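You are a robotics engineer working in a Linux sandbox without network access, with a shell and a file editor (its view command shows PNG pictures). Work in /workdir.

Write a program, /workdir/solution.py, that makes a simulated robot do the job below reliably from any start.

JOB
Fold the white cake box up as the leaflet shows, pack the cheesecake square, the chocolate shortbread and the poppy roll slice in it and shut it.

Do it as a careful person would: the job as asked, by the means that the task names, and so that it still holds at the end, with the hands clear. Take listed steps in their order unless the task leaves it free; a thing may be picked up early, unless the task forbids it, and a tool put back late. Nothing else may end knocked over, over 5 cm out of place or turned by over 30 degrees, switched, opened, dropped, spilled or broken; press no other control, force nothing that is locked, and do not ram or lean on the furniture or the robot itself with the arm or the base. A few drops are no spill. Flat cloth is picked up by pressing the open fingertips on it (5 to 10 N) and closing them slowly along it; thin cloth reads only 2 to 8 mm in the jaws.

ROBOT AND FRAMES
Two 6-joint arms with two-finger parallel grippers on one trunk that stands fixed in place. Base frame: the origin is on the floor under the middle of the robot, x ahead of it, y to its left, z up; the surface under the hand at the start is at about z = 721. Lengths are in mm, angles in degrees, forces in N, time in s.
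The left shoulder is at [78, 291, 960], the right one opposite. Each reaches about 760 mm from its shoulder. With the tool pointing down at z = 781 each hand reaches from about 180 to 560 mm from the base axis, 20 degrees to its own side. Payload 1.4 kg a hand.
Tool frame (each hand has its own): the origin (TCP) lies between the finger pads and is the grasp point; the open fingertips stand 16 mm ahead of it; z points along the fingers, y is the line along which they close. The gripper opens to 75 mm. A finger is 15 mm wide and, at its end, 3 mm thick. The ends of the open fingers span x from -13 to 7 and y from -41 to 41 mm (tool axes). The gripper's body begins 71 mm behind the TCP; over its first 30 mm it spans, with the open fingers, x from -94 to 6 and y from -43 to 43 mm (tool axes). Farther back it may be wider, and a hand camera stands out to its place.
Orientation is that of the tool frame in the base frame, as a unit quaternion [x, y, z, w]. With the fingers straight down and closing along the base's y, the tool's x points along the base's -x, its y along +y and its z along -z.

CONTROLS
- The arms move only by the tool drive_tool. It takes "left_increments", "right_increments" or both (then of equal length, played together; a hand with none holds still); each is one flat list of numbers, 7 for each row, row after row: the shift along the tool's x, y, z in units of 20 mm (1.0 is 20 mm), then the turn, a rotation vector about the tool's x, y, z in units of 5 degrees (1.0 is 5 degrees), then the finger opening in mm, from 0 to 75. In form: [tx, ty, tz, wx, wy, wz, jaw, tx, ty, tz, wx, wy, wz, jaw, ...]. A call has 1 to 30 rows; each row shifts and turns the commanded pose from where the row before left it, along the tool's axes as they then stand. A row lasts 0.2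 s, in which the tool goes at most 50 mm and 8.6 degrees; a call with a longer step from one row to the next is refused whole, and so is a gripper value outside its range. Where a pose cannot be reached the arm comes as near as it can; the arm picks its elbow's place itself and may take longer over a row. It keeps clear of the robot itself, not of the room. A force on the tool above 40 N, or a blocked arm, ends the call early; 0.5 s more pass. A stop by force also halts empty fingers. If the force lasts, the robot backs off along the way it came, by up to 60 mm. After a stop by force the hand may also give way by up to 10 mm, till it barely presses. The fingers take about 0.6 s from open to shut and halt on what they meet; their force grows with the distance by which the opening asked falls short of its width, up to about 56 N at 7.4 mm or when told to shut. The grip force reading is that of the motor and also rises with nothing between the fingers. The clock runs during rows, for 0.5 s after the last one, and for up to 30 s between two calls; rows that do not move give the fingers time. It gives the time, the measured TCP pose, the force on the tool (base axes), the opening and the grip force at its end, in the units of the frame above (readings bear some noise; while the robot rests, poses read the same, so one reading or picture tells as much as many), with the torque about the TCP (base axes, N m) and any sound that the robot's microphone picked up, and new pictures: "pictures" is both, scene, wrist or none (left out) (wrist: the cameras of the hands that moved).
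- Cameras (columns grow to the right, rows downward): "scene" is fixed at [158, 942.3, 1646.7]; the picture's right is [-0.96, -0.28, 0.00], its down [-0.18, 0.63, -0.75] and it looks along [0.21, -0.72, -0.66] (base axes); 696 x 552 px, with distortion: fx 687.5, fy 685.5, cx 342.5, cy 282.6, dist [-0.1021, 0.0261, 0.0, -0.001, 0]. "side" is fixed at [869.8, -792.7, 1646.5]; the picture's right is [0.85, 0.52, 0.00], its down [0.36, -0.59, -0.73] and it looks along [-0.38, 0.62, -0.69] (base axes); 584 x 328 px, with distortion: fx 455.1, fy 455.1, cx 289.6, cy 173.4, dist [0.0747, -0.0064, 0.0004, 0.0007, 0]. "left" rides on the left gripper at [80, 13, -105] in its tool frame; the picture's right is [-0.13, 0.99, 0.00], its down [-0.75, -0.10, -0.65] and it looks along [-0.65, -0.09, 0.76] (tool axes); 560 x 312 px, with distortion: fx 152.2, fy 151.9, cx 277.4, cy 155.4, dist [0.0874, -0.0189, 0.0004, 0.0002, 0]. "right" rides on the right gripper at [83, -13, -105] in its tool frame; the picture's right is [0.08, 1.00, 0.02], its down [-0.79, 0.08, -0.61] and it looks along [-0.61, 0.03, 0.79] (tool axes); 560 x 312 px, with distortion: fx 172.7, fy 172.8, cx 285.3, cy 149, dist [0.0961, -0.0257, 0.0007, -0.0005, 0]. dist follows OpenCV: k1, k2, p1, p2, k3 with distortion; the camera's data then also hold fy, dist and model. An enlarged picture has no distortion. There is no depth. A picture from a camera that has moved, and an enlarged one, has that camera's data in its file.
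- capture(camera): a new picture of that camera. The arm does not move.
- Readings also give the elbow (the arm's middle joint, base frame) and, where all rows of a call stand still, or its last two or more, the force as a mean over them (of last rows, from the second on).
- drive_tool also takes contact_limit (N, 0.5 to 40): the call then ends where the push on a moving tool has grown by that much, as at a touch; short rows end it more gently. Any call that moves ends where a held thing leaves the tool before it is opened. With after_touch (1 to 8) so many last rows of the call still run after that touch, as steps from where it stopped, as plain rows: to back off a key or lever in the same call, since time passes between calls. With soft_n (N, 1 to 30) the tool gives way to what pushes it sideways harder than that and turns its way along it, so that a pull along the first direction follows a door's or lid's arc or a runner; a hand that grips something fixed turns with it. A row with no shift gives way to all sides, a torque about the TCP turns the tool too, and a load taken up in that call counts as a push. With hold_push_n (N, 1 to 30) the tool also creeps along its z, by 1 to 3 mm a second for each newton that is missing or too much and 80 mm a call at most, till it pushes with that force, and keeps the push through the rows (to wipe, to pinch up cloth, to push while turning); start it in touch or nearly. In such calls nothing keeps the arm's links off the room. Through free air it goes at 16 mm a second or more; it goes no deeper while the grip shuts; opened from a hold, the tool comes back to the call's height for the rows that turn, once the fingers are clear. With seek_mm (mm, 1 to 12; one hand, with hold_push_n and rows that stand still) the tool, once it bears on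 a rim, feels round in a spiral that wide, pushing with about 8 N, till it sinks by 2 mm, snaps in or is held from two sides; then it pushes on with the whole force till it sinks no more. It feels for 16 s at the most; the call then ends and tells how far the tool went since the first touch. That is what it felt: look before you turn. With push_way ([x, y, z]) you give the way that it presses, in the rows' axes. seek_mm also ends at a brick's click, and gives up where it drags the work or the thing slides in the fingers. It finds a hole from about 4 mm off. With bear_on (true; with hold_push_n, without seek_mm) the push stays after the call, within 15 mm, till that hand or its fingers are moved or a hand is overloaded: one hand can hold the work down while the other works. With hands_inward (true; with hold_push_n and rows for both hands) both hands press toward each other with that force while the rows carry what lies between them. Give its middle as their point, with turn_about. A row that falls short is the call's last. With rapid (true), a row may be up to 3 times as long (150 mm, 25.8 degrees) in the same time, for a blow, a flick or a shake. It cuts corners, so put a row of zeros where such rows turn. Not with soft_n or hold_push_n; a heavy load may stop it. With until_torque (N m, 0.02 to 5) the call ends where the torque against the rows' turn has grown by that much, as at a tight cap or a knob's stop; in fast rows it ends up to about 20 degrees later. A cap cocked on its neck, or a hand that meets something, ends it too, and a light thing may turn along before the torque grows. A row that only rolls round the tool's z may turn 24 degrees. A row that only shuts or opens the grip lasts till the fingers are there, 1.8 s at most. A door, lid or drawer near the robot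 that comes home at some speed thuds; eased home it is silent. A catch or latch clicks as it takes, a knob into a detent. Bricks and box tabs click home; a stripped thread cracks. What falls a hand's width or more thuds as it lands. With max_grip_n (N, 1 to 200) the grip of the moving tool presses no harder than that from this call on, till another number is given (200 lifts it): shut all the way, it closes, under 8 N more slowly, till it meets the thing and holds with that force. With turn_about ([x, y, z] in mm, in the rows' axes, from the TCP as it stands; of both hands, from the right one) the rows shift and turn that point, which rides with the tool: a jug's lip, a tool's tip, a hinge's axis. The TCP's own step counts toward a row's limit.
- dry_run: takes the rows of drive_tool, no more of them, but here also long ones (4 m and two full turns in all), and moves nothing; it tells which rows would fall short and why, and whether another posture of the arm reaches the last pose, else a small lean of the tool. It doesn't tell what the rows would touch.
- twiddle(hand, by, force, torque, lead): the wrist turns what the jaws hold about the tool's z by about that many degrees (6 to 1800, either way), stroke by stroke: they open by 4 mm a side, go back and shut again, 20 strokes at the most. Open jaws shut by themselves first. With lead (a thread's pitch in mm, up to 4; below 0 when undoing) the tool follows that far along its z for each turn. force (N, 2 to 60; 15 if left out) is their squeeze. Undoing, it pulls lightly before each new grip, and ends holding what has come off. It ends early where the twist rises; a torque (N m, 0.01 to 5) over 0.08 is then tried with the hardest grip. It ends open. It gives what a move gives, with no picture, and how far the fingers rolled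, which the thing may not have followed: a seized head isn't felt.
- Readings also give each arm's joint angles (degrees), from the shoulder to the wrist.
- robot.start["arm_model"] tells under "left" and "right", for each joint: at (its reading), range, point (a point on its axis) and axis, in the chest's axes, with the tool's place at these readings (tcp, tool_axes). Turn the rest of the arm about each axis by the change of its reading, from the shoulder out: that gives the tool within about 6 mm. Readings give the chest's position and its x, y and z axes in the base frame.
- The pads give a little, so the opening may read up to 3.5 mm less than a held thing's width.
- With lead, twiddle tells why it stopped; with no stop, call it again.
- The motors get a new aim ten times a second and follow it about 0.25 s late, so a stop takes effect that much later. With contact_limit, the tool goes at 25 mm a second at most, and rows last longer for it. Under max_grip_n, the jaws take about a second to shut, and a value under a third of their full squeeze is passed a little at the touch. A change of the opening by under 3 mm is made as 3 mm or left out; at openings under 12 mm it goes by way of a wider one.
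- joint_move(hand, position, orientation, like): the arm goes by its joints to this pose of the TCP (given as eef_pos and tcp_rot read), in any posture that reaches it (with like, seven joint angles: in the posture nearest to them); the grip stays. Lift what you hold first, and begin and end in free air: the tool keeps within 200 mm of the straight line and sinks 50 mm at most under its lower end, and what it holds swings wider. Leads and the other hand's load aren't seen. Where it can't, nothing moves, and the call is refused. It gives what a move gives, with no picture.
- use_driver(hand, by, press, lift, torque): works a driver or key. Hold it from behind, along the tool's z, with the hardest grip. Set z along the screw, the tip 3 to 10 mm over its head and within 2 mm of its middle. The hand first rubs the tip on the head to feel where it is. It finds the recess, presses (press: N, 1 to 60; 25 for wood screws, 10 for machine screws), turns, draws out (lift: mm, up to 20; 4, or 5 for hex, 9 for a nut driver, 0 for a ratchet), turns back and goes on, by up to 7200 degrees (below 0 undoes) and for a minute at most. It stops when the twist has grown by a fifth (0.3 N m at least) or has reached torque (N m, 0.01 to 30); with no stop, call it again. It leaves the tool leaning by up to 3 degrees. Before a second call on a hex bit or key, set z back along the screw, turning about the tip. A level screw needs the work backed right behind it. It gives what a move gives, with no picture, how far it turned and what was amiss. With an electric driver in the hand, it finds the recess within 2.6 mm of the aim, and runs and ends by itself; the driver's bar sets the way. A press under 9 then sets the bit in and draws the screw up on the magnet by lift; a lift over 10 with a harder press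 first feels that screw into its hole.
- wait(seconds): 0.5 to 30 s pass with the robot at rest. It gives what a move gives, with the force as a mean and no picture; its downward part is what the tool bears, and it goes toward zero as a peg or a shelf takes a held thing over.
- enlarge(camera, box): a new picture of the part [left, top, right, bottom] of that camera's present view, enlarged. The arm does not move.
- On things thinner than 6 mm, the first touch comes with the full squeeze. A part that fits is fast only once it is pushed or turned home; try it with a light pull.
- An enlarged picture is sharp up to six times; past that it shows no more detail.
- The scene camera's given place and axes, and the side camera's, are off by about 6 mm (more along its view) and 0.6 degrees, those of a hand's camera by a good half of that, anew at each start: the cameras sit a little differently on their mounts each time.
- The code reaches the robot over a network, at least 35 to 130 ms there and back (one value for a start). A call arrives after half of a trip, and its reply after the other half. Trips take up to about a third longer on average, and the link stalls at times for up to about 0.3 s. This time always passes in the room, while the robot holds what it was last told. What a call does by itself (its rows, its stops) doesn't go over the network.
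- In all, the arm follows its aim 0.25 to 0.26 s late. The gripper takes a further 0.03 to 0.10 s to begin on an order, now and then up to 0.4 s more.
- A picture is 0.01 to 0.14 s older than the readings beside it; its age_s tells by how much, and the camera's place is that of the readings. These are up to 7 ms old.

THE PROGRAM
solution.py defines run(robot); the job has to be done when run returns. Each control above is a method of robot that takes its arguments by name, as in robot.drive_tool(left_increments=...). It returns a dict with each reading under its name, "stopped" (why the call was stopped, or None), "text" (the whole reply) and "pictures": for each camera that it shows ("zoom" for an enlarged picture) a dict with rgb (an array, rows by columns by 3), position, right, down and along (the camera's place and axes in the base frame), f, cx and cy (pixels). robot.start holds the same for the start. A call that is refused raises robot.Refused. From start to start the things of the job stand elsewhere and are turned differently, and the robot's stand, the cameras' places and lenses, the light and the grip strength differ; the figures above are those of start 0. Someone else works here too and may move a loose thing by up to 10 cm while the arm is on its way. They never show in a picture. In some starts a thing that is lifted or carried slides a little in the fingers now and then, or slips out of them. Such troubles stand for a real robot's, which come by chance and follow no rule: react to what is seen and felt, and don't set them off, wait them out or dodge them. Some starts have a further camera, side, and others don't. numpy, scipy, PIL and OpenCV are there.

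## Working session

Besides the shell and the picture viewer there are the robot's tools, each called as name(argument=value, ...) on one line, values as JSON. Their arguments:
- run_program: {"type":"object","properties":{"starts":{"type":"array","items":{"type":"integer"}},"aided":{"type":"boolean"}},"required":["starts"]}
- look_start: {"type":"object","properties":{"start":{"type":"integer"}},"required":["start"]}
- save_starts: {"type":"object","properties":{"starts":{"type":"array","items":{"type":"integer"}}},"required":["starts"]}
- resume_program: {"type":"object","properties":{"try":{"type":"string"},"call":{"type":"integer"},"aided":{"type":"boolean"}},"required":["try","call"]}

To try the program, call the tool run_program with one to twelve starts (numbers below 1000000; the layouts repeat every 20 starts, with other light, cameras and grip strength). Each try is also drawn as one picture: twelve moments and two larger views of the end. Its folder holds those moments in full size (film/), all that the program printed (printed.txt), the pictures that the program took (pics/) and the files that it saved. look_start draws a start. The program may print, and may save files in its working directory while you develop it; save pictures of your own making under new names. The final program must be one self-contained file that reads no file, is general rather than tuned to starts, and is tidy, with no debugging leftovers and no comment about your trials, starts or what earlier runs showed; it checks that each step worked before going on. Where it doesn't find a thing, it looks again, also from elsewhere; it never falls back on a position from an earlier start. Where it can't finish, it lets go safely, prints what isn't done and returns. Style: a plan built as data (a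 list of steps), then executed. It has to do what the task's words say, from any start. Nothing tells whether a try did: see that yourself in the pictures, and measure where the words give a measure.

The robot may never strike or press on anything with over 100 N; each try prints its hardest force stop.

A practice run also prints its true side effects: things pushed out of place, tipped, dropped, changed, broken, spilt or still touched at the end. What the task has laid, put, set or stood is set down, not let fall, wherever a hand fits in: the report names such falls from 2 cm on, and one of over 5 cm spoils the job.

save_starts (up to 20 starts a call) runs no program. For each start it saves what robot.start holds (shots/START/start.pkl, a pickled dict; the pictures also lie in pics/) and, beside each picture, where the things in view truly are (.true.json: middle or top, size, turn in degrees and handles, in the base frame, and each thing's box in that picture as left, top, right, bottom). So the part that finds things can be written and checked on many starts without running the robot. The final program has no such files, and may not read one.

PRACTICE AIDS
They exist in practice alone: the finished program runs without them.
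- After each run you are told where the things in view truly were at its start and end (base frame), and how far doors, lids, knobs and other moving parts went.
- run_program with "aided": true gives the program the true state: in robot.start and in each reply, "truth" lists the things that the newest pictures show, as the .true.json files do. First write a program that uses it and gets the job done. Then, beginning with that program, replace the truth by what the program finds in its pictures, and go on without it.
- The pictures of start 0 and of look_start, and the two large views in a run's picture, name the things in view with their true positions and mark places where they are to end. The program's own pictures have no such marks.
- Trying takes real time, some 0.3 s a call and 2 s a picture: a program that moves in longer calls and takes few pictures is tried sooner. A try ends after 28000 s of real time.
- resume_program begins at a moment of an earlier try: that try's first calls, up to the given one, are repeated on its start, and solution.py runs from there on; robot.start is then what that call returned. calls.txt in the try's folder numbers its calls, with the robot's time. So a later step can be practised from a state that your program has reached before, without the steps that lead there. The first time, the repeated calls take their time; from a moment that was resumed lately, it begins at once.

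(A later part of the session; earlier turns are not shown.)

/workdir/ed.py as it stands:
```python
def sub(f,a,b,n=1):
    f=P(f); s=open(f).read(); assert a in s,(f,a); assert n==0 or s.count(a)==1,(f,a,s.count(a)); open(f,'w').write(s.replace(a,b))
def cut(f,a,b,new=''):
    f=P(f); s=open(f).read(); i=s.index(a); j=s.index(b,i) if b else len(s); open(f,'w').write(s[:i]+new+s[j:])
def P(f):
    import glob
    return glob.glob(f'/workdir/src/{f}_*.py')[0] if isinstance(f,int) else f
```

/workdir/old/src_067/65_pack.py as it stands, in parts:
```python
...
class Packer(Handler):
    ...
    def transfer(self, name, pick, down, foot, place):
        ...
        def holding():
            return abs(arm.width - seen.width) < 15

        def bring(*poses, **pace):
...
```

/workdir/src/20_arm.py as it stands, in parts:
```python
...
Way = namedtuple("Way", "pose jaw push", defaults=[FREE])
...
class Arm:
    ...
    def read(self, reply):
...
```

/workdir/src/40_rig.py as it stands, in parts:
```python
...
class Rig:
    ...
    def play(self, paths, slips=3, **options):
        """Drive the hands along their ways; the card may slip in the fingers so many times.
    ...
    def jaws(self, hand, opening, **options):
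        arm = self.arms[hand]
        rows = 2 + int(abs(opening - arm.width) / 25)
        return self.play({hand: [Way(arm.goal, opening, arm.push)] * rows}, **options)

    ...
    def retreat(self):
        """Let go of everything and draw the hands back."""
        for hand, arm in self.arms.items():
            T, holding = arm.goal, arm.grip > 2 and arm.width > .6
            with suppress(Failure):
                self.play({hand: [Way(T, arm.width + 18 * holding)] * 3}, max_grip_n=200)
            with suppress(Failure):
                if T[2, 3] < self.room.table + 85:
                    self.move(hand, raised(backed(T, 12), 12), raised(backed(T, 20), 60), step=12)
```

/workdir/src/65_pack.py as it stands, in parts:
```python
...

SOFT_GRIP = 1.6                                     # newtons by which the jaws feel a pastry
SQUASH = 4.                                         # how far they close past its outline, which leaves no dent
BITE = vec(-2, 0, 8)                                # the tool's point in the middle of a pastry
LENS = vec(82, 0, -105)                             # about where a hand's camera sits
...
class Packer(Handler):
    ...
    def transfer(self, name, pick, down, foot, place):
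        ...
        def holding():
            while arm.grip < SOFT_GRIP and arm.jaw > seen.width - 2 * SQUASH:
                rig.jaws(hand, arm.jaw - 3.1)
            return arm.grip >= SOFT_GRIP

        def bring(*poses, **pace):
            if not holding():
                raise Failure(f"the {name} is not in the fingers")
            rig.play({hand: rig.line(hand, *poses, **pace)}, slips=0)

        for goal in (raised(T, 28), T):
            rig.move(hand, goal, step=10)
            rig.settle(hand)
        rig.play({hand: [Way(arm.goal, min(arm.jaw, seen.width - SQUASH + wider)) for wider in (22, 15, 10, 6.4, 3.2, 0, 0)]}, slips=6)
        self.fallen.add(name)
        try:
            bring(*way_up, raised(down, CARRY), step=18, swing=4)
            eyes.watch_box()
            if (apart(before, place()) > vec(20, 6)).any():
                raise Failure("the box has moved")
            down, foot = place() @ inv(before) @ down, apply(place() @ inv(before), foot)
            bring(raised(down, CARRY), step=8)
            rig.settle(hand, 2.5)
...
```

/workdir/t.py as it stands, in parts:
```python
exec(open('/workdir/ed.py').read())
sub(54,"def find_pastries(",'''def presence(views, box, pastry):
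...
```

```bash
cd /workdir; cat runs/103_*/cyc.txt | grep -v '^   \[' | cut -c1-230
```

```text
cheesecake square left 20 46.0 [([48.0, 48.0, 22.0], [726.0, 752.0])]
   (3, 99) 42.2/3.5 42.2/3.3 42.2/3.5 42.2/4.4 42.6/4.2 42.2/3.7 42.2/3.8 39.9/6.5 43.7/3.5 43.3/2.7
   (3, 99) 41.4/4.7 42.2/3.4 41.0/4.1 42.2/2.8 42.2/2.8 42.2/3.6 42.2/4.0 42.2/3.4 42.2/3.8 41.4/5.4
   (3.5, 99) 43.3/2.1 42.2/2.8 41.4/4.7 42.2/3.3 42.9/2.7 40.3/5.4 41.8/2.6 41.4/4.7 42.2/3.8 42.2/3.1
chocolate shortbread left 32 49.8 [([52.0, 52.0, 21.0], [726.0, 747.0])]
   (3, 99) 45.2/3.6 45.2/3.5 44.8/3.2 44.5/3.5 45.2/3.8 44.8/3.0 45.2/2.8 45.2/3.8 44.8/3.0 45.2/3.0
   (3, 99) 45.2/3.3 45.2/3.3 47.9/2.8 46.4/2.6 45.2/3.8 45.2/2.6 45.2/4.1 44.8/2.6 44.5/3.4 45.2/2.7
   (3.5, 99) 45.2/3.5 45.2/3.0 45.6/4.8 45.2/3.5 45.2/3.2 45.2/3.2 45.2/3.2 45.2/3.4 45.2/4.0 45.2/4.2
poppy roll slice right 24 49.4 [([51.0, 51.0, 21.0], [728.0, 749.0])]
   (3, 99) 44.8/2.2 44.1/3.5 43.7/3.2 43.7/3.2 44.1/3.5 44.8/2.9 43.7/3.3 43.7/3.5 44.1/4.7 44.1/3.3
   (3, 99) 44.5/2.3 43.7/3.3 44.5/2.7 44.1/3.8 43.7/3.4 43.7/3.0 44.1/4.2 44.8/2.5 43.7/3.3 43.7/3.4
   (3.5, 99) 44.1/4.1 44.8/2.6 43.7/2.9 43.3/3.7 44.1/3.9 44.1/3.9 44.8/2.5 44.5/3.0 44.8/3.0 44.1/3.5
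cheesecake square left 48 52.5 [([53.0, 53.0, 22.0], [717.0, 741.0])]
   (3, 99) 45.1/3.1 45.8/10.7>44.4/3.9 45.6/4.5 45.1/3.6 45.4/3.9 45.1/3.5 47.8/2.5>0.5/0.0! 0.0/0.0>0.0/0.0z-1 0.0/0.0>0.0/0.0z-1 45.1/8.4>44.2/3.7
   (3, 99) 47.5/2.4>44.4/4.4 45.1/3.0 45.1/4.2 45.1/3.8 48.0/2.2>44.4/3.1 45.1/3.1 47.0/6.5>46.1/2.4 45.1/2.9 47.5/2.3>44.2/3.9 45.4/3.7
   (3.5, 99) 46.6/3.5 45.1/3.2 46.3/2.5 45.4/4.5 47.5/2.0>45.1/3.0 45.1/3.0 45.8/2.6 44.4/3.7 47.8/1.9>44.4/3.6 44.4/3.5
chocolate shortbread left 46 47.7 [([50.0, 50.0, 21.0], [719.0, 740.0])]
   (3, 99) 42.2/3.0 43.2/2.3 43.9/3.2 44.4/1.5 42.7/9.5>41.5/4.0 43.4/2.6 44.4/13.8>42.5/3.2 42.7/4.2 43.4/8.3>41.5/4.5 43.4/2.0
   (3, 99) 44.2/1.5>42.0/3.9 43.7/2.7 42.5/3.1 42.2/3.0 42.2/3.4 42.2/3.5 43.9/11.2>41.3/4.2 42.2/4.0 42.0/3.8 43.7/1.7
   (3.5, 99) 43.7/2.7 41.5/4.9 42.7/5.0 42.5/4.0 42.7/9.3>41.5/3.5 42.2/4.7 42.2/3.0 42.2/3.5 44.9/2.6>41.5/3.7 44.6/3.4>0.0/0.1!
poppy roll slice right 4 50.5 [([52.0, 52.0, 21.0], [717.0, 741.0])]
   (3, 99) 44.9/1.7 43.9/3.5 45.1/9.5>42.7/4.1 43.9/3.7 43.4/6.6>42.7/3.4 43.9/3.3 44.4/11.4>43.0/3.8 45.6/10.8>43.0/3.5 45.1/9.0>0.0/17.6! 0.0/37.8
   (3, 99) 0.0/7.0 0.0/39.9 26.2/2.0>0.0/35.4 0.0/10.8 0.0/9.1 0.0/2.1>0.0/2.2z-3 0.0/3.9 0.0/39.8 0.0/5.5 0.0/40.3
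poppy roll slice right 0 49.0 [([52.0, 52.0, 21.0], [714.0, 735.0])]
cheesecake square right 0 46.9 [([49.0, 49.0, 25.0], [720.0, 745.0])]
   (3, 99) 42.2/3.8 42.6/4.1 44.6/1.8 43.2/2.6 42.2/4.2 41.6/4.1 44.6/2.1 43.2/2.8 46.2/2.9 41.2/4.5
   (3, 99) 44.6/2.2 43.2/2.4 44.6/15.7>35.0/6.9 37.0/6.4>36.3/4.3 38.6/2.3>34.6/6.3 37.6/2.5 37.3/2.7 37.0/7.0>36.3/3.8 38.6/1.6 37.0/7.3>36.0/4.3
   (3.5, 99) 36.6/4.9 36.3/4.3 36.6/10.2>35.6/5.1 37.3/3.0 36.6/4.2 36.3/4.2 35.6/4.7 36.3/3.8 39.9/3.5 37.3/2.6
chocolate shortbread left 36 45.3 [([49.0, 49.0, 21.0], [723.0, 743.0])]
   (3, 99) 42.2/3.3 41.6/4.8 43.9/4.0 43.9/3.3 43.9/2.5 42.9/3.3 42.6/4.7 42.2/3.9 42.2/3.8 42.2/3.7
   (3, 99) 44.6/1.3>42.2/4.2 42.2/4.3 42.6/3.2 42.6/3.4 43.6/3.0>0.7/0.2! 42.2/3.5 44.6/2.8>42.6/2.7 43.6/2.9 42.2/4.3 43.6/2.3
   (3.5, 99) 43.6/2.2 41.2/5.9 43.2/5.3>42.6/3.3 42.2/4.0 43.6/2.2 42.2/4.6 42.6/4.1 41.2/4.8 42.2/4.0 42.2/3.0
poppy roll slice left 40 52.9 [([56.0, 56.0, 22.0], [720.0, 742.0])]
   (3, 99) 48.2/2.3 50.5/1.7>46.9/3.0 47.9/2.8 48.2/4.1 49.5/1.8 46.9/3.4 49.2/13.9>45.5/5.1 47.9/2.3 49.5/2.2>44.2/5.4 47.9/2.1
   (3, 99) 47.9/2.2 48.5/9.0>45.9/4.0 48.2/3.0 48.2/3.7 47.9/2.0 50.5/2.5 48.2/3.8 48.5/9.6>46.2/3.6 47.9/2.3 47.2/4.3
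   (3.5, 99) 48.5/9.8>46.2/4.0 47.9/2.4 47.9/2.4 47.2/3.5 47.9/2.7 46.2/3.6 48.5/3.5 48.5/4.5 47.5/2.0 46.9/2.3
cheesecake square left 48 50.3 [([53.0, 53.0, 22.0], [717.0, 741.0])]
   (3, 99) 45.4/3.5 45.4/2.7 47.9/1.9>44.5/3.9 46.5/2.7 45.1/3.8 45.1/3.1 47.6/2.3>44.2/4.3 45.4/3.6 45.4/3.3 45.1/3.3
   (3, 99) 47.9/1.8>0.0/39.8! 45.4/3.9 47.0/11.2>45.4/3.4 45.1/4.0 47.6/14.0>44.5/3.9 45.1/3.6 45.4/3.8 45.4/4.1 45.6/3.9 45.1/3.2
   (3.5, 99) 46.5/3.7 45.1/3.3 47.9/2.0>44.5/3.6 44.2/4.8 46.2/2.3 45.4/3.9 46.5/2.7 45.4/3.4 45.4/5.1 45.4/3.8
chocolate shortbread left 44 47.0 [([50.0, 50.0, 21.0], [719.0, 740.0])]
   (3, 99) 42.6/3.2 44.5/1.8 42.6/4.7 44.5/2.2 43.7/3.4 42.6/3.9 42.6/4.3 43.1/8.0>42.3/2.9 44.5/2.2 43.7/2.8
   (3, 99) 43.4/2.9 44.2/1.9 44.8/2.5>41.2/4.9 44.5/1.6 43.4/2.8 42.6/4.0 43.1/7.8>42.3/3.4 44.5/2.3 43.7/3.3 43.7/2.8
   (3.5, 99) 43.4/2.9 42.6/3.9 42.6/4.0 42.3/4.4 42.3/3.6 42.3/4.0 42.6/4.0 42.0/4.2 43.4/3.2 42.3/3.9
poppy roll slice right 0 48.7 [([52.0, 52.0, 21.0], [717.0, 741.0])]
   (3, 99) 45.1/2.6 45.1/3.2 44.2/2.7 44.8/2.4 44.2/3.8 44.8/2.6 44.8/2.8 46.2/14.4>42.8/4.0 46.5/1.8>41.7/5.8 44.8/8.6>42.8/3.6
   (3, 99) 44.5/6.0>42.8/4.8 44.2/3.1 44.8/2.1 42.6/6.4 44.5/2.5 44.5/2.3 45.1/2.5 44.8/2.4 45.9/12.2>43.1/3.9 44.0/2.6
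   (3.5, 99) 45.1/2.2 44.2/4.4 44.8/2.4 44.8/2.4 44.5/10.6>43.1/4.0 44.5/2.6 44.8/3.8 45.4/10.9>42.8/4.1 44.2/4.0 44.0/3.0
```

```bash
cd /workdir; grep -n -A8 "def restart" src/20_arm.py; sed -n '/def wing_lifts/,$p' src/60_fold.py; grep -n "STEP shut" runs/096_start213/log.txt
```

```text
73:    def restart(self, command):
74-        """Take a pose as the one that the motors are aiming at."""
75-        self.command = command
76-        self.q_goal = self.ik(command)[0]
77-        self.trim, self.lead = np.zeros((2, 6))
78-        self.push = FREE
79-
80-    def read(self, reply):
81-        self.reading = pose(reply[self.name + "_eef_pos"],
    def wing_lifts(self):
        """Ways to take a wing, swing the lid off the table by it and let go."""
        swing = about(self.box.at("base", *PANELS["back wall"].hinge), rot(self.box.T[:3, 0], -21))
        for grip in self.handles(["near wing", "far wing"], [-12], 0):
            yield grip._replace(poses=[*grip.poses[:3], *swing @ grip.poses[2::-1]], meets=4)

    def lift_lid(self, hand, lift, hold, under, up):
        """Lift the lid by a wing till a finger gets under it, and push it upright; the packed box stays level."""
        rig = self.rig
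        self.seize(lift)
        rig.move(lift.hand, lift.poses[3], step=12)
        rig.follow(hand, *under[1:], up[0], step=15)
        self.release(lift._replace(poses=lift.poses[::-1]))
        rig.travel(hold.hand, hold.poses[0], hold.jaw)
        self.seize(hold)
        self.push_up(hand, hold, up[1:])
        self.release(hold)
        self.eyes.look()

    def shut(self):
        """One hand brings the lid over; the other bends the flap in behind the front wall."""
        rig = self.rig

        def pushing(*detail):
            over = [self.leaning(*detail, shut_to(lid).at("lid", 0, -141.6 - s, -1), tilt,
                                 90 / s * vec(0, cosd(lid), -sind(lid)))
                    for lid, s, tilt in ((22, 130, 22), (34, 110, 27), (46, 90, 33), (56, 78, 39), (68, 70, 44))]
            brace = [self.leaning(*detail, [0, y, z], 44) for y, z in ((-35, 98), (-108, 70), (-105, 40), (-92, 40), (-140, 92))]
            return *self.under_lid(293, *detail), over, brace

        def blocking(*detail):
            return [[self.leaning(*detail, [0, y, z], -52) for y, z in ((145, 70), (110, 22), (94, 22))]]

        def tucking(azimuth, pitch):
            def astride(lid, ahead, below, lift=0, force=0):
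                back = shut_to(lid).at("lid", 0, -282, -1)
                span = shut_to(lid).at("lid", 0, -313.6) + [0, ahead, -below] - back
                width = np.linalg.norm(span)
                T = self.box.T @ placed(back + lift * Z, rot(X, heading(span[1:])) @ downward(azimuth, pitch),
                                        (HEEL * np.sign(pitch), cosd(azimuth) * width / 2, 16))
                return Way(T, width, wrench(T, (TIP, -force * self.box.T[:3, 1])))

            return ([astride(*knot) for knot in ((66, 42, 22, 50), (66, 42, 22), (69, 25, 22))],
                    [astride(*knot) for knot in ((69, -3, 22, 0, 1.5), (78, -4, 21, 0, 1.5), (82, 3, 5), (84, 5, -5),
                                                 (86, -10, -2), (90, -10, 0))])

        lying = self.box.folds["back wall"] + self.box.folds["lid"] < 12
        if lying:
            self.eyes.believe(self.box.folded(LAID_BACK))
        grips = [self.wing_lifts(), self.handles(["front wall"], [0], 0)] if lying else []
        work, *grips, block, tuck = self.prepare(lengthwise(pushing, 0), *grips, lengthwise(blocking, 0), lengthwise(tucking, 60),
                                                 shapes=self.box.legs(UPRIGHT)[0])
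        if lying:
            self.lift_lid(work.hand, *grips, *self.under_lid(293, *work.detail))
        rear, (under, up, over, (*brace, away)) = work.hand, pushing(*work.detail)
        fore, (against,), (straddle, inward) = block.hand, blocking(*block.detail), tucking(*tuck.detail)
        rig.follow(fore, *against, step=15)
        if not lying:
            rig.follow(rear, *under, *up, step=20)
        rig.follow(rear, *over)
        rig.move(fore, against[1].pose, against[0].pose, raised(against[0].pose, 90), straddle[0].pose)
        self.eyes.believe(self.box.folded({"lid": 67}))
        rig.follow(fore, *straddle)
        rig.follow(rear, *brace)
        for way in inward:
            rig.follow(fore, way, step=5)
        self.eyes.believe(self.box.folded(SHUT))
        rig.wait(2 * CREASE_TIME)
        self.let_go(tuck)
        rig.move(rear, away.pose)
        return SHUT

    def is_shut(self):
        """Whether the lid is seen with its front edge down at the rim, where the bent flap can only hang inside."""
        _, ahead, height = apply(inv(self.box.T), self.box.at("flap", 0, -313.6))
        return ahead > 60 and height < WALL + 9 and self.box.folds["flap"] > 50 and self.eyes.makes_out("lid")
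```

```bash
cd /workdir && awk '/STEP shut/{f=1} f' runs/096_start213/log.txt | cut -c1-260 | head -50
```

```text
(no output)
```

```bash
cd /workdir && awk '/shut the lid/{f=1} f' runs/096_start213/log.txt | cut -c1-330 | head -40; cat src/52_eyes.py | sed -n 1,151p
```

```text
#725 shut the lid cpu62
    #726 l[-214 44 190] e[1 -1 1] w63.4  
    #727 r[-86 -49 74] e[-0 -1 1] w44.9  
    #731 r[-87 -48 21] e[-1 0 3] w44.9  
    #732 r[-86 -48 20] e[0 -0 2] w1.0 g50 popp[-2,32,12]  
    #733 r[-123 -209 20] e[1 5 2] w1.0 g50 box[317,130,722]y10t0 sN=89 chee[34,-36,13] choc[-36,-34,11] popp[-1,33,12]  
    #734 r[-83 -45 20] e[3 3 2] w1.0 g50  
    #735 r[-87 -48 17] e[-1 -0 -1] w44.2 box[317,130,721]y10t0 chee[34,-36,14] choc[-36,-34,12]  
    #736 r[-87 -48 71] e[-1 -1 -2] w44.2  
move 3.0 [310. 130.  11.]
  look#739 box[317,130,721]y10t0 sN=89 choc[-36,-34,12] |[-2.4  1.1  0.4]
merit 8.6
chosen [('right', (180, -15)), ('left', ('near wing', -30, -0.55, -1)), ('left', ('front wall', -15, -0.55, 1)), ('left', (180, 15)), ('left', (180, 30))]
    #740 r[-140 -453 190] e[3 1 1] w44.2  
    #741 l[-69 -216 74] e[-0 1 2] w44.6  
    #742 r[7 -358 87] e[1 -2 1] w0.0 g39  
  look#745 |[-2.3 -0.1  0.3]
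    #746 l[-79 -217 21] e[1 1 3] w44.6  
    #747 l[-79 -218 20] e[0 -0 2] w1.0 g49 box[317,131,721]y10t0 wN=101 chee[35,-36,14] choc[-35,-36,12] popp[-2,32,12]  
    #748 l[-80 -203 61] e[-1 0 -1] w1.0 g50 box[316,132,721]y10t0 bw=16 lid=5 popp[-1,32,12]  
    #749 r[5 -289 55] e[-1 -5 -8] w0.0 g39 box[315,131,725]y10t2 wN=104 chee[35,-36,15] choc[-35,-36,10] popp[-2,32,12]  
    #750 l[-80 -204 62] e[-2 -1 -1] w1.0 g50  
    #751 l[-82 -202 60] e[-2 1 -2] w44.6 box[315,131,721]y10t0 bw=17 wN=100 chee[35,-36,14] choc[-35,-36,12]  
    #752 l[-72 -183 110] e[-3 1 -3] w44.6 lid=4  
    #753 l[46 89 74] e[-2 -1 1] w44.6 chee[36,-35,14] choc[-35,-35,12]  
    #754 l[46 89 19] e[-2 -1 1] w44.6  
    #755 l[45 90 17] e[-3 0 -1] w5.6 g50 iw=91  
    #756 l[45 89 17] e[-2 -0 -1] w5.6 g50  
    #757 r[6 -65 202] e[0 -3 -0] w0.0 g39 box[315,131,722]y10t0 bw=90 lid=10 chee[36,-35,13] choc[-35,-35,11] popp[-2,32,11]  
  look#761 box[315,131,721]y10t0 iw=91 bw=91 lid=10 chee[36,-35,14] choc[-35,-35,12] popp[-2,32,12] |[-2.2  0.6  0.5]
    #762 l[47 88 17] e[-3 0 -1] w5.6 g50 bw=91 popp[-2,32,12]  
    #763 l[48 87 18] e[-2 -0 -0] w43.6 box[315,131,721]y10t0 wt=88 chee[36,-35,14] choc[-35,-35,12]  
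    #764 l[48 87 72] e[-2 -0 -1] w43.6  
  look#767 wt=88 |
    #768 l[-8 95 23] e[-3 0 -0] w0.0 g35  
    #769 r[5 -24 82] e[-1 2 2] w0.0 g38 bw=90 lid=67  
    #770 l[-4 74 158] e[1 -0 0] w0.0 g35  
    #771 l[-7 68 102] e[-2 -1 2] w55.8  
    #772 r[4 -92 41] e[-2 1 0] w0.0 g39 lid=68  
    #773 l[-7 58 102] e[-2 2 2] w29.0 bw=88 lid=72 fl=111  


# ---------------------------------------------------------------- finding the box

def search(views, box, turns, reach):
    """The shift and turn of the box that best cover what is white and leave the table bare."""
    half = int(380 / CELL)
    cloud, centre = box.cloud(), box.T[:3, 3]
    layer = np.rint((cloud[:, 2] - centre[2]) / 17)
    maps = {}
    for k in np.unique(layer[layer < 5]):
        table, white, _ = sum(view.kinds(GROUND + (centre[2] + 17 * k) * Z) * 1. for view in views)
        maps[k] = np.float32((white / 2 - table) / np.maximum(1, table + white))
    found = []
    for angle in turns:
        spots, score = np.rint((cloud - centre) @ rot(Z, angle).T / CELL).astype(int)[:, :2] + half, 0
        for k, evidence in maps.items():
            shape = np.zeros((2 * half + 1,) * 2, np.float32)
            shape[tuple(spots[layer == k].T)] = 1
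            shape = cv2.morphologyEx(shape, cv2.MORPH_CLOSE, np.ones((5, 5)))
            if k == 0:
                shape = 2 * shape - cv2.erode(shape, disc(6)) - cv2.dilate(shape, disc(5))
            score = score + cv2.filter2D(evidence, -1, shape, borderType=cv2.BORDER_CONSTANT)
        score = np.where(around(centre) < reach, score, -np.inf)
        found.append((score.max(), angle, GROUND.reshape(-1, 3)[score.argmax()]))
    _, angle, spot = max(found, key=lambda f: f[0])
    return box.moved(pose(spot + centre[2] * Z, rot(Z, angle) @ box.T[:3, :3]))


def looseness(view, box, surveying):
    """By how many millimetres and degrees a camera may be off; a hand is trusted most near the box."""
    if surveying:
        return np.repeat([.6, .1] if view.arm else [15, 1.5], 3)
    distance = np.linalg.norm(box.cloud() - view.T[:3, 3], axis=1).min() if view.arm else 0
    return np.repeat([.7, .12], 3) * np.clip((distance / 170) ** 2, 1, 5)


def fit(views, box, doubts, reaches, arms=(), panels=NAMES):
    """Fit the box's place and the doubtful folds to its edges; with arms, their errors too.

    Gives the box and how sure it is: the standard errors of x, y, z, turn and those folds."""
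    names, n = list(doubts), len(Arm.PRIOR)
    own = 5 + len(names)
    first = own + n * len(arms)
    spread = np.r_[30, 30, 10 if arms else .01, 8, list(doubts.values()), .5, np.tile(Arm.SPREAD, len(arms)),
                   np.ravel([looseness(view, box, bool(arms)) for view in views])]
    x = np.zeros(len(spread))
    x[own:first] = np.ravel([arm.errors - Arm.PRIOR for arm in arms])
    sways = [view.sway() if view.arm in arms else None for view in views]

    def adopt():
        for i, arm in enumerate(arms):
            arm.errors = Arm.PRIOR + x[own + n * i:][:n]
        for view, jitter in zip(views, x[first:].reshape(-1, 6)):
            T = view.place(view.arm.errors) if view.arm else view.given
            view.T = twist(jitter, T[:3, 3]) @ T
        return Box(pose(box.T[:3, 3] + x[:3], rot(Z, x[3]) @ box.T[:3, :3]), {
            **box.folds, **{name: box.folds[name] + dx for name, dx in zip(names, x[4:])}})

    def turning(point, axis):
        return np.radians(np.r_[np.cross(point, axis), axis])

    for reach in reaches:
        shape, rows, misses = adopt(), [], []
        hinges = [turning(shape.at(name, *PANELS[name].hinge), shape.frame(name)[:3, :3] @ PANELS[name].axis)
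                  for name in names]
        moves = np.array([*np.eye(6)[:3], turning(shape.T[:3, 3], Z), *hinges]).T
        for k, view in enumerate(views):
            found = view.match(shape, reach, panels)
            panel, points, normals, rim, offsets, _ = (column[found.found] for column in found)
            pull = view.leverage(points, normals)
            pull = np.c_[pull, np.cross(points, pull)]
            J = np.zeros((len(pull), len(x)))
            J[:, :own - 1], J[:, own - 1] = pull @ moves, rim
            for i, name in enumerate(names):
                J[:, 4 + i] *= np.isin(panel, [NAMES.index(member) for member in family(name)])
            if view.arm in arms:
                J[:, own + n * arms.index(view.arm):][:, :n] = -pull @ sways[k]
            J[:, first + 6 * k:][:, :6] = -pull @ np.array(
                [*np.eye(6)[:3], *(turning(view.T[:3, 3], axis) for axis in np.eye(3))]).T
            rows.append(J)
            misses.append(offsets - x[own - 1] * rim)
        J, miss, step, scale = np.vstack(rows), np.hstack(misses), np.zeros(len(x)), max(.8, reach / 3.5)
        for _ in range(4):
            weight = (scale + (miss - J @ step) ** 2 / scale) ** -2
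            H = J.T @ (J * weight[:, None]) + np.diag(spread ** -2)
            step = np.linalg.solve(H, J.T @ (weight * miss) - x / spread ** 2)
        x += step
    return adopt(), np.sqrt(np.diag(np.linalg.inv(H)))[:own - 1]


def support(views, box, names=NAMES):
    """The share of the edge points in sight that are found where the box has them, and their number."""
    good = np.hstack([m.found & (np.abs(m.offsets) < 1.3) for m in (view.match(box, 2, names) for view in views)])
    return good.sum() / max(1, len(good)), good.sum()


def credit(views, box, names=NAMES, reach=2):
    """Edge points found near where the box has them, less half of those that are missed."""
    return sum((1.5 * m.found * np.exp(-(1.5 * m.offsets / reach) ** 2) - .5).sum()
               for m in (view.match(box, reach, names) for view in views))


def amended(views, box):
    """The box with its bent lid, wings and flap turned, if they are plainly not where it has them."""
    for name in family("lid"):
        if box.folds[name] > 55 and credit(views, box, family(name)) < 0:
            turned = max((box.folded({name: box.folds[name] + by}) for by in range(-45, 31, 3)),
                         key=lambda shape: credit(views, shape, family(name)))
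            if credit(views, turned, family(name)) > 8 and support(views, turned, family(name))[0] > .6:
                box = turned
    return box


def track(views, last, expected):
    """The box in some pictures, from how it was last seen and the folds that it should have got since."""
    doubts = {name: 8. if name in expected else .7 for name in NAMES[1:] if last.folds[name] != LATCHED.get(name)}
    expected = {name: angle for name, angle in expected.items() if name in doubts}
    steady = [name for name in NAMES if not any(name in family(other) for other in expected)]

    def scanned(box):
        for name, likeliest in expected.items():
            low, high = np.clip(np.sort([last.folds[name], likeliest]) + [-25, 25], -12, 116)
            box = max((box.folded({name: angle}) for angle in np.arange(low, high + 1, 4)), key=lambda shape: (
                credit(views, shape, family(name), 3) - abs(shape.folds[name] - likeliest) ** .5))
        return box

    def fits(box):
        box = fit(views, box, {}, (14, 9, 6, 4, 3), panels=steady)[0]
        seeds = [scanned(box)] + [fit(views, shape, dict.fromkeys(expected, 8.), (14, 9, 6))[0]
                                  for shape in (box, last.moved(box.T)) if expected]
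        for seed in seeds:
            shape = fit(views, seed, doubts, (4, 3, 2, 2))[0]
            yield credit(views, shape), support(views, shape)[0], shape

    best = max(fits(last.folded(expected)), key=by_merit)
    if best[1] < .7:
        best = max(best, *fits(search(views, last.folded(expected), range(-40, 41, 4), 170)), key=by_merit)
    return fit(views, amended(views, best[2]), {}, (4, 2))[0]


def find_blank(views, arms, table):
    """The flat blank, whichever way round it fits better, while the arms' errors are unknown."""
    def fitted(guess):
        for arm in arms:
            arm.errors = Arm.PRIOR
        return fit(views, guess, {}, (24, 18, 12, 8, 5, 3, 2), arms)[0]

    first = search(views, Box(pose([350, 0, table + CARD / 2])), range(-90, 90, 4), 600)
    second = search(views, first, range(168, 193, 4), 300)
    return fitted(max(first, second, key=lambda guess: support(views, fitted(guess))[1]))
```

View /workdir/runs/096_start213/film.png

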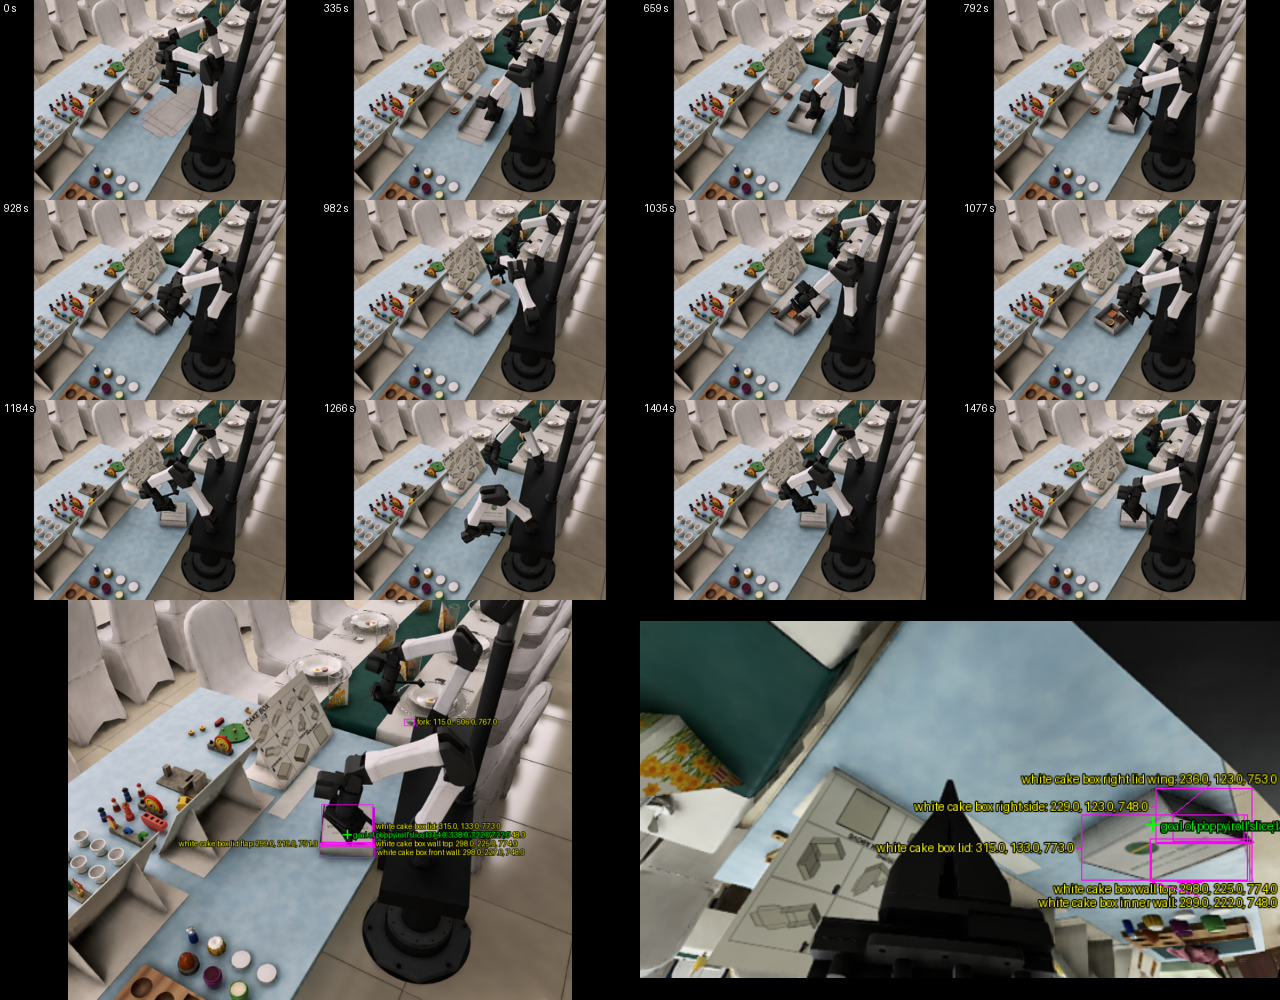

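```bash
cd /workdir && awk '/#773 /{f=1} f' runs/096_start213/log.txt | grep -E "look|PRINT|shut the|move |#77[3-9]|#78[0-3]" | cut -c1-230 | head -40; grep -n -A14 "def makes_out" src/56_look.py; grep -n -B1 -A32 "def look" src/56_look.py; grep -n "^SHUT" src/*.py
```

```text
    #773 l[-7 58 102] e[-2 2 2] w29.0 bw=88 lid=72 fl=111  
    #774 l[-6 64 78] e[-1 1 1] w29.0 lid=80 fl=112  
    #775 l[-6 66 77] e[-1 -1 2] w35.3 lid=82 fl=94  
    #776 l[-6 66 76] e[-0 -2 2] w38.3 lid=84 fl=93  
    #777 l[-7 62 69] e[-1 1 2] w21.8 lid=87 fl=92  
    #778 l[-10 62 56] e[-4 0 0] w21.8 lid=92 fl=88  
    #780 l[-10 62 56] e[-4 0 0] w21.8  
    #781 l[-6 61 128] e[-1 -1 -2] w21.8  
    #782 r[5 -139 92] e[-0 2 -1] w0.0 g39  
  look#785 bw=88 lid=92 fl=88 |lid-19
#785 shut the lid cpu69
  look#790 |[-0.6  3.9  0.8]lid-19
  look#809 box[315,133,721]y10t0 beN=92 choc[-35,-36,12] |lid-19
#809 shut the lid cpu75
  look#814 bw=87 |[0.9 5.  0.6]lid-20
  look#833 box[314,136,721]y10t0 bw=88 |lid-20
#833 shut the lid cpu89
  look#838 |[1.  5.4 0.6]lid-21
  look#857 box[314,139,721]y10t0 beN=93 |lid-19
#857 shut the lid cpu152
PRINT Trouble on trying to shut the lid: there is no room for it
  look#862 |lid-19
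#862 shut the lid cpu216
PRINT Trouble on trying to shut the lid: there is no room for it
  look#867 |lid-19
PRINT Stopped, since 6 tries to shut the lid have failed. Not done: shut the lid
151:    def makes_out(self, name):
152-        """Whether one of the last views plainly shows a panel where it is taken to be."""
153-        return any(share > .65 and count > 15 for view in self.views for share, count in [support([view], self.box, [name])])
154-
155-    def look(self, expected=None, elsewhere=False):
156-        """Watch the box, and follow the pastries that have left their places."""
157-        views = self.watch_box(expected, elsewhere)
158-        gone = [name for name in PASTRIES if name not in self.pastries or presence(views, self.box, self.pastries[name]) < -.5]
159-        if gone:
160-            note("gone", gone)
161-            self.seek(views, gone)
162-        return views
163-
164-    def sees(self, name):
165-        """Look for a pastry, from elsewhere if need be; tells whether it is found."""
154-
155:    def look(self, expected=None, elsewhere=False):
156-        """Watch the box, and follow the pastries that have left their places."""
157-        views = self.watch_box(expected, elsewhere)
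158-        gone = [name for name in PASTRIES if name not in self.pastries or presence(views, self.box, self.pastries[name]) < -.5]
159-        if gone:
160-            note("gone", gone)
161-            self.seek(views, gone)
162-        return views
163-
164-    def sees(self, name):
165-        """Look for a pastry, from elsewhere if need be; tells whether it is found."""
166-        def shown(views):
167-            return name in self.pastries and presence(views, self.box, self.pastries[name]) > .4
168-
169-        views = []
170-        for source in (self.look, self.over_box, partial(self.look, elsewhere=True)):
171-            views = [view for view in views if view.arm] + list(source())
172-            if not shown(views):
173-                self.seek(views, [name])
174-            if shown(views):
175-                return True
176-        return False
177-
178-    def locate(self, name):
179-        """A pastry where it is seen or, if it is hidden, where a close look is to be taken for it."""
180-        if not self.sees(name) and name not in self.pastries:
181-            raise Failure(f"the {name} is not to be seen")
182-        return self.pastries[name]
183-
184-    def inspect(self, hand, name):
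185-        """A pastry as a hand sees it from close by; a small shift is put down to that one view in part."""
186-        known, view = self.pastries[name], self.snap(hand)
187-        guesses = [known._replace(foot=known.foot + [x, y, 0], yaw=known.yaw + yaw)
src/60_fold.py:10:SHUT = {"back wall": 89, "lid": 91, "flap": 88}
```

```bash
cd /workdir && sed -n 1,150p src/56_look.py
```

```text
# ---------------------------------------------------------------- looking

class Eyes:
    """Keeps track of the box and of what stands round it."""

    def __init__(self, rig):
        self.rig, self.box, self.heights, self.pastries = rig, None, None, {}
        self.views, self.haunts = [], {}            # where the box was last seen from, and each pastry found
        self.palettes, self.scene = {}, None        # what the survey tells about the cameras

    def snap(self, camera):
        picture = self.rig.robot.capture(camera=camera)["pictures"][camera]
        links = np.vstack([arm.balls(arm.q + arm.bend(arm.q), 0)[0][FINGERS + len(HAND_BALLS):] for arm in self.rig.arms.values()])
        view = View(picture, self.rig.room, self.rig.arms.get(camera), self.palettes.get(camera), links)
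        if camera == "scene" and self.scene is not None:
            view.T = view.given = self.scene
        return view

    def aboard(self, name):
        """Whether a pastry lies on the card."""
        return name in self.pastries and self.box.hides(self.pastries[name].foot + 12 * Z, self.pastries[name].foot[None] - 5 * Z)[0]

    def believe(self, box):
        for name in filter(self.aboard, PASTRIES):
            pastry, shift = self.pastries[name], box.T @ inv(self.box.T)
            self.pastries[name] = pastry._replace(foot=apply(shift, pastry.foot), yaw=pastry.yaw + heading(shift[:3, 0]))
        self.box, self.rig.clutter = box, cKDTree(box.cloud())

    def overview(self):
        """Pictures of the whole table from both hands."""
        rig, views = self.rig, []
        for hand in sorted(HANDS, key=lambda h: rig.arms[h].side * rig.arms[h].goal[1, 3]):
            arm = rig.arms[hand]
            rig.park(rig.other(hand))
            rig.travel(hand, placed([290, 70 * arm.side, rig.room.table + 215], downward(180, 8)), 75)
            views.append(self.snap(hand))
            rig.park(hand)
            views.append(self.snap(hand))
        return views

    def over_box(self):
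        """Pictures of what the box's walls hide from afar."""
        rig = self.rig
        for hand, arm in rig.arms.items():
            rig.park(rig.other(hand))
            for ahead, pitch in product((130, 90, 50, 10), (0, -15, -30)):
                spot = self.box.at("base", 0, -90, 135) + [ahead, 110 * arm.side, 0]
                T = placed(spot, downward(heading(arm.foot - spot), pitch))
                q, spare = arm.ik(T)
                if spare > 8 and rig.gaps(hand, q, 75).min() > 22 and rig.route(hand, T) is not None:
                    rig.travel(hand, T, 75)
                    yield self.snap(hand)
                    break
        yield self.snap("scene")

    def chart(self, views, blank):
        """Map the table and find the pastries in pictures that all show the flat blank at one place."""
        shares = [support([view], blank)[0] for view in views if len(view.match(blank, 2).points) > 60]
        if len(shares) < 4 or sorted(shares)[1] < .35:
            raise Failure("the flat blank is not seen lying still")
        self.pastries, self.haunts = {}, {}
        self.believe(blank)
        table = blank.T[2, 3] - CARD / 2
        depth, self.heights = chart_room(views, table, footprint(blank.cloud()))
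        self.rig.room = Room(table, depth)
        self.seek(views, PASTRIES)

    def seek(self, views, names):
        """Search the table for some pastries; once found, they are not sought where other things stood."""
        room = self.rig.room
        where = (room.depth > 0) & (around(370 * X) < 560) & (cv2.erode(np.float32(self.heights), disc(5)) < TALL)
        if set(names) <= set(self.haunts):
            where &= np.any([self.heights < 2, *(around(self.haunts[name]) < 125 for name in names)], 0)
        for name in set(self.pastries) - set(names):
            where &= around(self.pastries[name].foot) > 42
        bulky = cv2.dilate(cv2.erode(np.uint8(self.heights > 55), disc(6)), disc(9))
        for name, pastry in find_pastries(views, self.box, where, names).items():
            note("found", name, pastry.foot)
            self.pastries[name], self.haunts[name] = pastry, pastry.foot
            self.heights = np.minimum(self.heights, np.where(around(pastry.foot) < np.where(bulky, 46, 100), 1, TALL))
        self.furnish()

    def furnish(self, but=None):
        """Tell the arms what stands on the table."""
        heights, room = np.float32(self.heights), self.rig.room
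        for pastry in (self.pastries[name] for name in self.pastries if name != but and not self.aboard(name)):
            outline = cv2.convexHull(np.int32(np.transpose(cells(prism(pastry))[::-1])))
            heights = cv2.fillPoly(heights.copy(), [outline], np.ptp(prism(pastry)[:, 2]) + 6)
        self.rig.room = Room(room.table, room.depth, heights)

    def stances(self, view, count):
        """Postures from which pictures of the blank tell most about the errors of a view's arm."""
        rig, arm, random = self.rig, view.arm, np.random.default_rng(1)
        probe, choices = copy(view), []
        outline = apply(self.box.T, EDGES.point[EDGES.cut])
        for _ in range(3000):
            tip = self.box.at("base", *random.uniform([-140, -350, 65], [140, 200, 170]))
            T = placed(tip, turn(random.uniform(-.65, .65, 3) * [1, 1, 0]) @ downward(random.uniform(0, 360)))
            q, spare = arm.ik(T)
            if spare < 12 or len(choices) >= 12 * count:
                continue
            probe.posture, probe.T = (q, 0., FREE), T @ probe.mount
            pixels, seen = probe.project(outline)
            if np.mean(seen & (pixels[:, 1] < probe.c[1] + 10)) > .4 and (rig.gaps(arm.name, q, 75) > (45, 25, 45)).all():
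                sway = probe.sway()
                sway = np.r_[sway[:3] - skew(tip) @ sway[3:], 300 * sway[3:]]
                choices.append((T, q, np.c_[sway, np.eye(6)[:, :3], np.r_[np.cross(Z, tip), 300 * Z] / 57]))
        doubt, chosen = np.diag(np.r_[Arm.SPREAD, 5, 5, 5, .5] ** 2), []
        for _ in range(min(count, len(choices))):
            gains = [np.linalg.det(np.eye(6) + J @ doubt @ J.T) for _, _, J in choices]
            chosen.append(choices.pop(int(np.argmax(gains))))
            J = chosen[-1][2]
            doubt = np.linalg.inv(np.linalg.inv(doubt) + J.T @ J)
        while chosen:
            yield chosen.pop(int(np.argmin([np.abs(q - arm.q).sum() for _, q, _ in chosen])))[0]

    def survey(self):
        """Find the flat blank, and learn the errors of arms and cameras from its known outline."""
        rig, arms = self.rig, list(self.rig.arms.values())
        first = {camera: self.snap(camera) for camera in rig.robot.start["pictures"]}
        views = [*first.values(), *self.overview()]
        self.chart(views, find_blank(views, arms, rig.room.table))
        for hand in HANDS:
            for T in self.stances(first[hand], 10):
                if rig.route(hand, T) is not None:
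                    rig.travel(hand, T)
                    views.append(self.snap(hand))
            rig.park(hand)
        for view in (view for view in views if not view.arm):
            view.given = self.box.T @ inv(search([view], self.box, [0], 60).T) @ view.T
        self.chart(views, fit(views, self.box, {}, (12, 8, 5, 3, 2, 2), arms)[0])
        self.scene = first["scene"].T
        self.palettes = {"scene": first["scene"].palette, **{
            arm.name: np.median([view.palette for view in views if view.arm is arm], 0) for arm in arms}}

    def watch_box(self, expected=None, elsewhere=False):
        """See how the box lies and is folded; gives the views."""
        views = self.overview() if elsewhere else [self.snap(hand) for hand in HANDS]
        views.append(self.snap("scene"))
        box = track(views, self.box, expected or {})
        share, count = support(views, box)
        note("share", share * 100, count)
        if share < .38 or count < 40:
            raise Failure("the box is not to be made out")
        self.believe(box)
        self.views = views
        return views
```

```bash
cd /workdir && python3 - <<'E'
exec(open('/workdir/ed.py').read())
sub(65,'''SOFT_GRIP = 1.6                                     # newtons by which the jaws feel a pastry
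SQUASH = 4.                                         # how far they close past its outline, which leaves no dent
''','''SOFT_GRIP = 3.                                      # newtons that leave no dent
''')
sub(65,'''            while arm.grip < SOFT_GRIP and arm.jaw > seen.width - 2 * SQUASH:
                rig.jaws(hand, arm.jaw - 3.1)
            return arm.grip >= SOFT_GRIP
''','''            return abs(arm.width - seen.width) < 15
''')
sub(65,'''        rig.play({hand: [Way(arm.goal, min(arm.jaw, seen.width - SQUASH + wider)) for wider in (22, 15, 10, 6.4, 3.2, 0, 0)]}, slips=6)
''','''        rig.play({hand: [Way(T, 0)] * 8}, max_grip_n=SOFT_GRIP)
''')
sub(40,'''            T, holding = arm.goal, arm.grip > 2 and arm.width > .6
            with suppress(Failure):
                self.play({hand: [Way(T, arm.width + 18 * holding)] * 3}, max_grip_n=200)
''','''            T, holding = arm.goal, arm.width > max(.6, 0 if arm.grip > 2 else arm.jaw + 15)
            with suppress(Failure):
                self.play({hand: [Way(T, arm.width + 18 * holding)] * 3})
                self.jaws(hand, arm.jaw, max_grip_n=200)
''')
E
grep -n "max_grip_n" src/*.py old/src_074/*.py | cut -c1-160; sed -n '/def aim/,/^    def /p' src/20_arm.py; diff old/src_089/65_pack.py src/65_pack.py; diff old/src_089/56_look.py src/56_look.py
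```

```text
src/40_rig.py:214:                self.jaws(hand, arm.jaw, max_grip_n=200)
src/60_fold.py:249:                rig.jaws(hand, 0, max_grip_n=9)
src/60_fold.py:252:            rig.play({hand: [astride(8, 22)] * 3}, max_grip_n=200)
src/65_pack.py:184:        rig.play({hand: [Way(T, 0)] * 8}, max_grip_n=SOFT_GRIP)
old/src_074/40_rig.py:213:                self.play({hand: [Way(T, arm.width + 18 * holding)] * 3}, max_grip_n=200)
old/src_074/60_fold.py:248:                rig.jaws(hand, 0, max_grip_n=9)
old/src_074/60_fold.py:251:            rig.play({hand: [astride(8, 22)] * 3}, max_grip_n=200)
old/src_074/65_pack.py:171:            rig.play({hand: [Way(arm.goal, 0)] * 8}, slips=0, max_grip_n=SOFT_GRIP)
old/src_074/65_pack.py:205:        rig.jaws(hand, seen.width + 11, max_grip_n=200)
    def aim(self, way):
        """The commanded pose that takes the hand to a true pose, where it gives a push."""
        q = np.clip(self.ik(way.pose)[0], self.low, self.high)
        q = q - self.bend(q - self.bend(q), push=way.push)
        self.lead = np.clip(self.lead + (q - self.q_goal) / np.radians(.15), -1, 1)
        self.q_goal, self.push, self.jaw = q, way.push, float(np.clip(way.jaw, 0, 75))
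        give = self.jacobian(q, TIP)[1].T @ way.push / 1000 / STIFFNESS
        aim = np.clip(q + give + self.trim + .85 * STICTION * self.lead,
                      self.low + [.03, .03, .33, .03, .03, .03], self.high - .03)
        return self.fk(aim)


5,6c5
< SOFT_GRIP = 4.                                      # newtons that leave no dent
< SQUASH = 7.                                         # and the most that the jaws may close on a pastry
---
> SOFT_GRIP = 3.                                      # newtons that leave no dent
174,177d172
<         def squeeze():
<             rig.play({hand: [Way(arm.goal, 0)] * 8}, slips=0, max_grip_n=SOFT_GRIP)
<             rig.jaws(hand, max(0, np.clip(seen.width - SQUASH, arm.width - SQUASH + 2, arm.width - 1)))
< 
179,180d173
<             if arm.grip < 1.2:
<                 squeeze()
191c184
<         squeeze()
---
>         rig.play({hand: [Way(T, 0)] * 8}, max_grip_n=SOFT_GRIP)
201c194,195
<             bring(raised(down, 12), down, step=8)
---
>             bring(raised(down, 30), step=8)
>             bring(down, step=8)
209c203
<         rig.jaws(hand, seen.width + 11, max_grip_n=200)
---
>         rig.jaws(hand, seen.width + 11)
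196c196,197
<         self.pastries[name] = pastry._replace(foot=known.foot + shift * np.clip(np.linalg.norm(shift) / 16, .45, 1))
---
>         self.pastries[name] = pastry._replace(foot=known.foot + shift * np.clip(np.linalg.norm(shift) / 16, .45, 1),
>                                               width=max(pastry.width, known.width))
```

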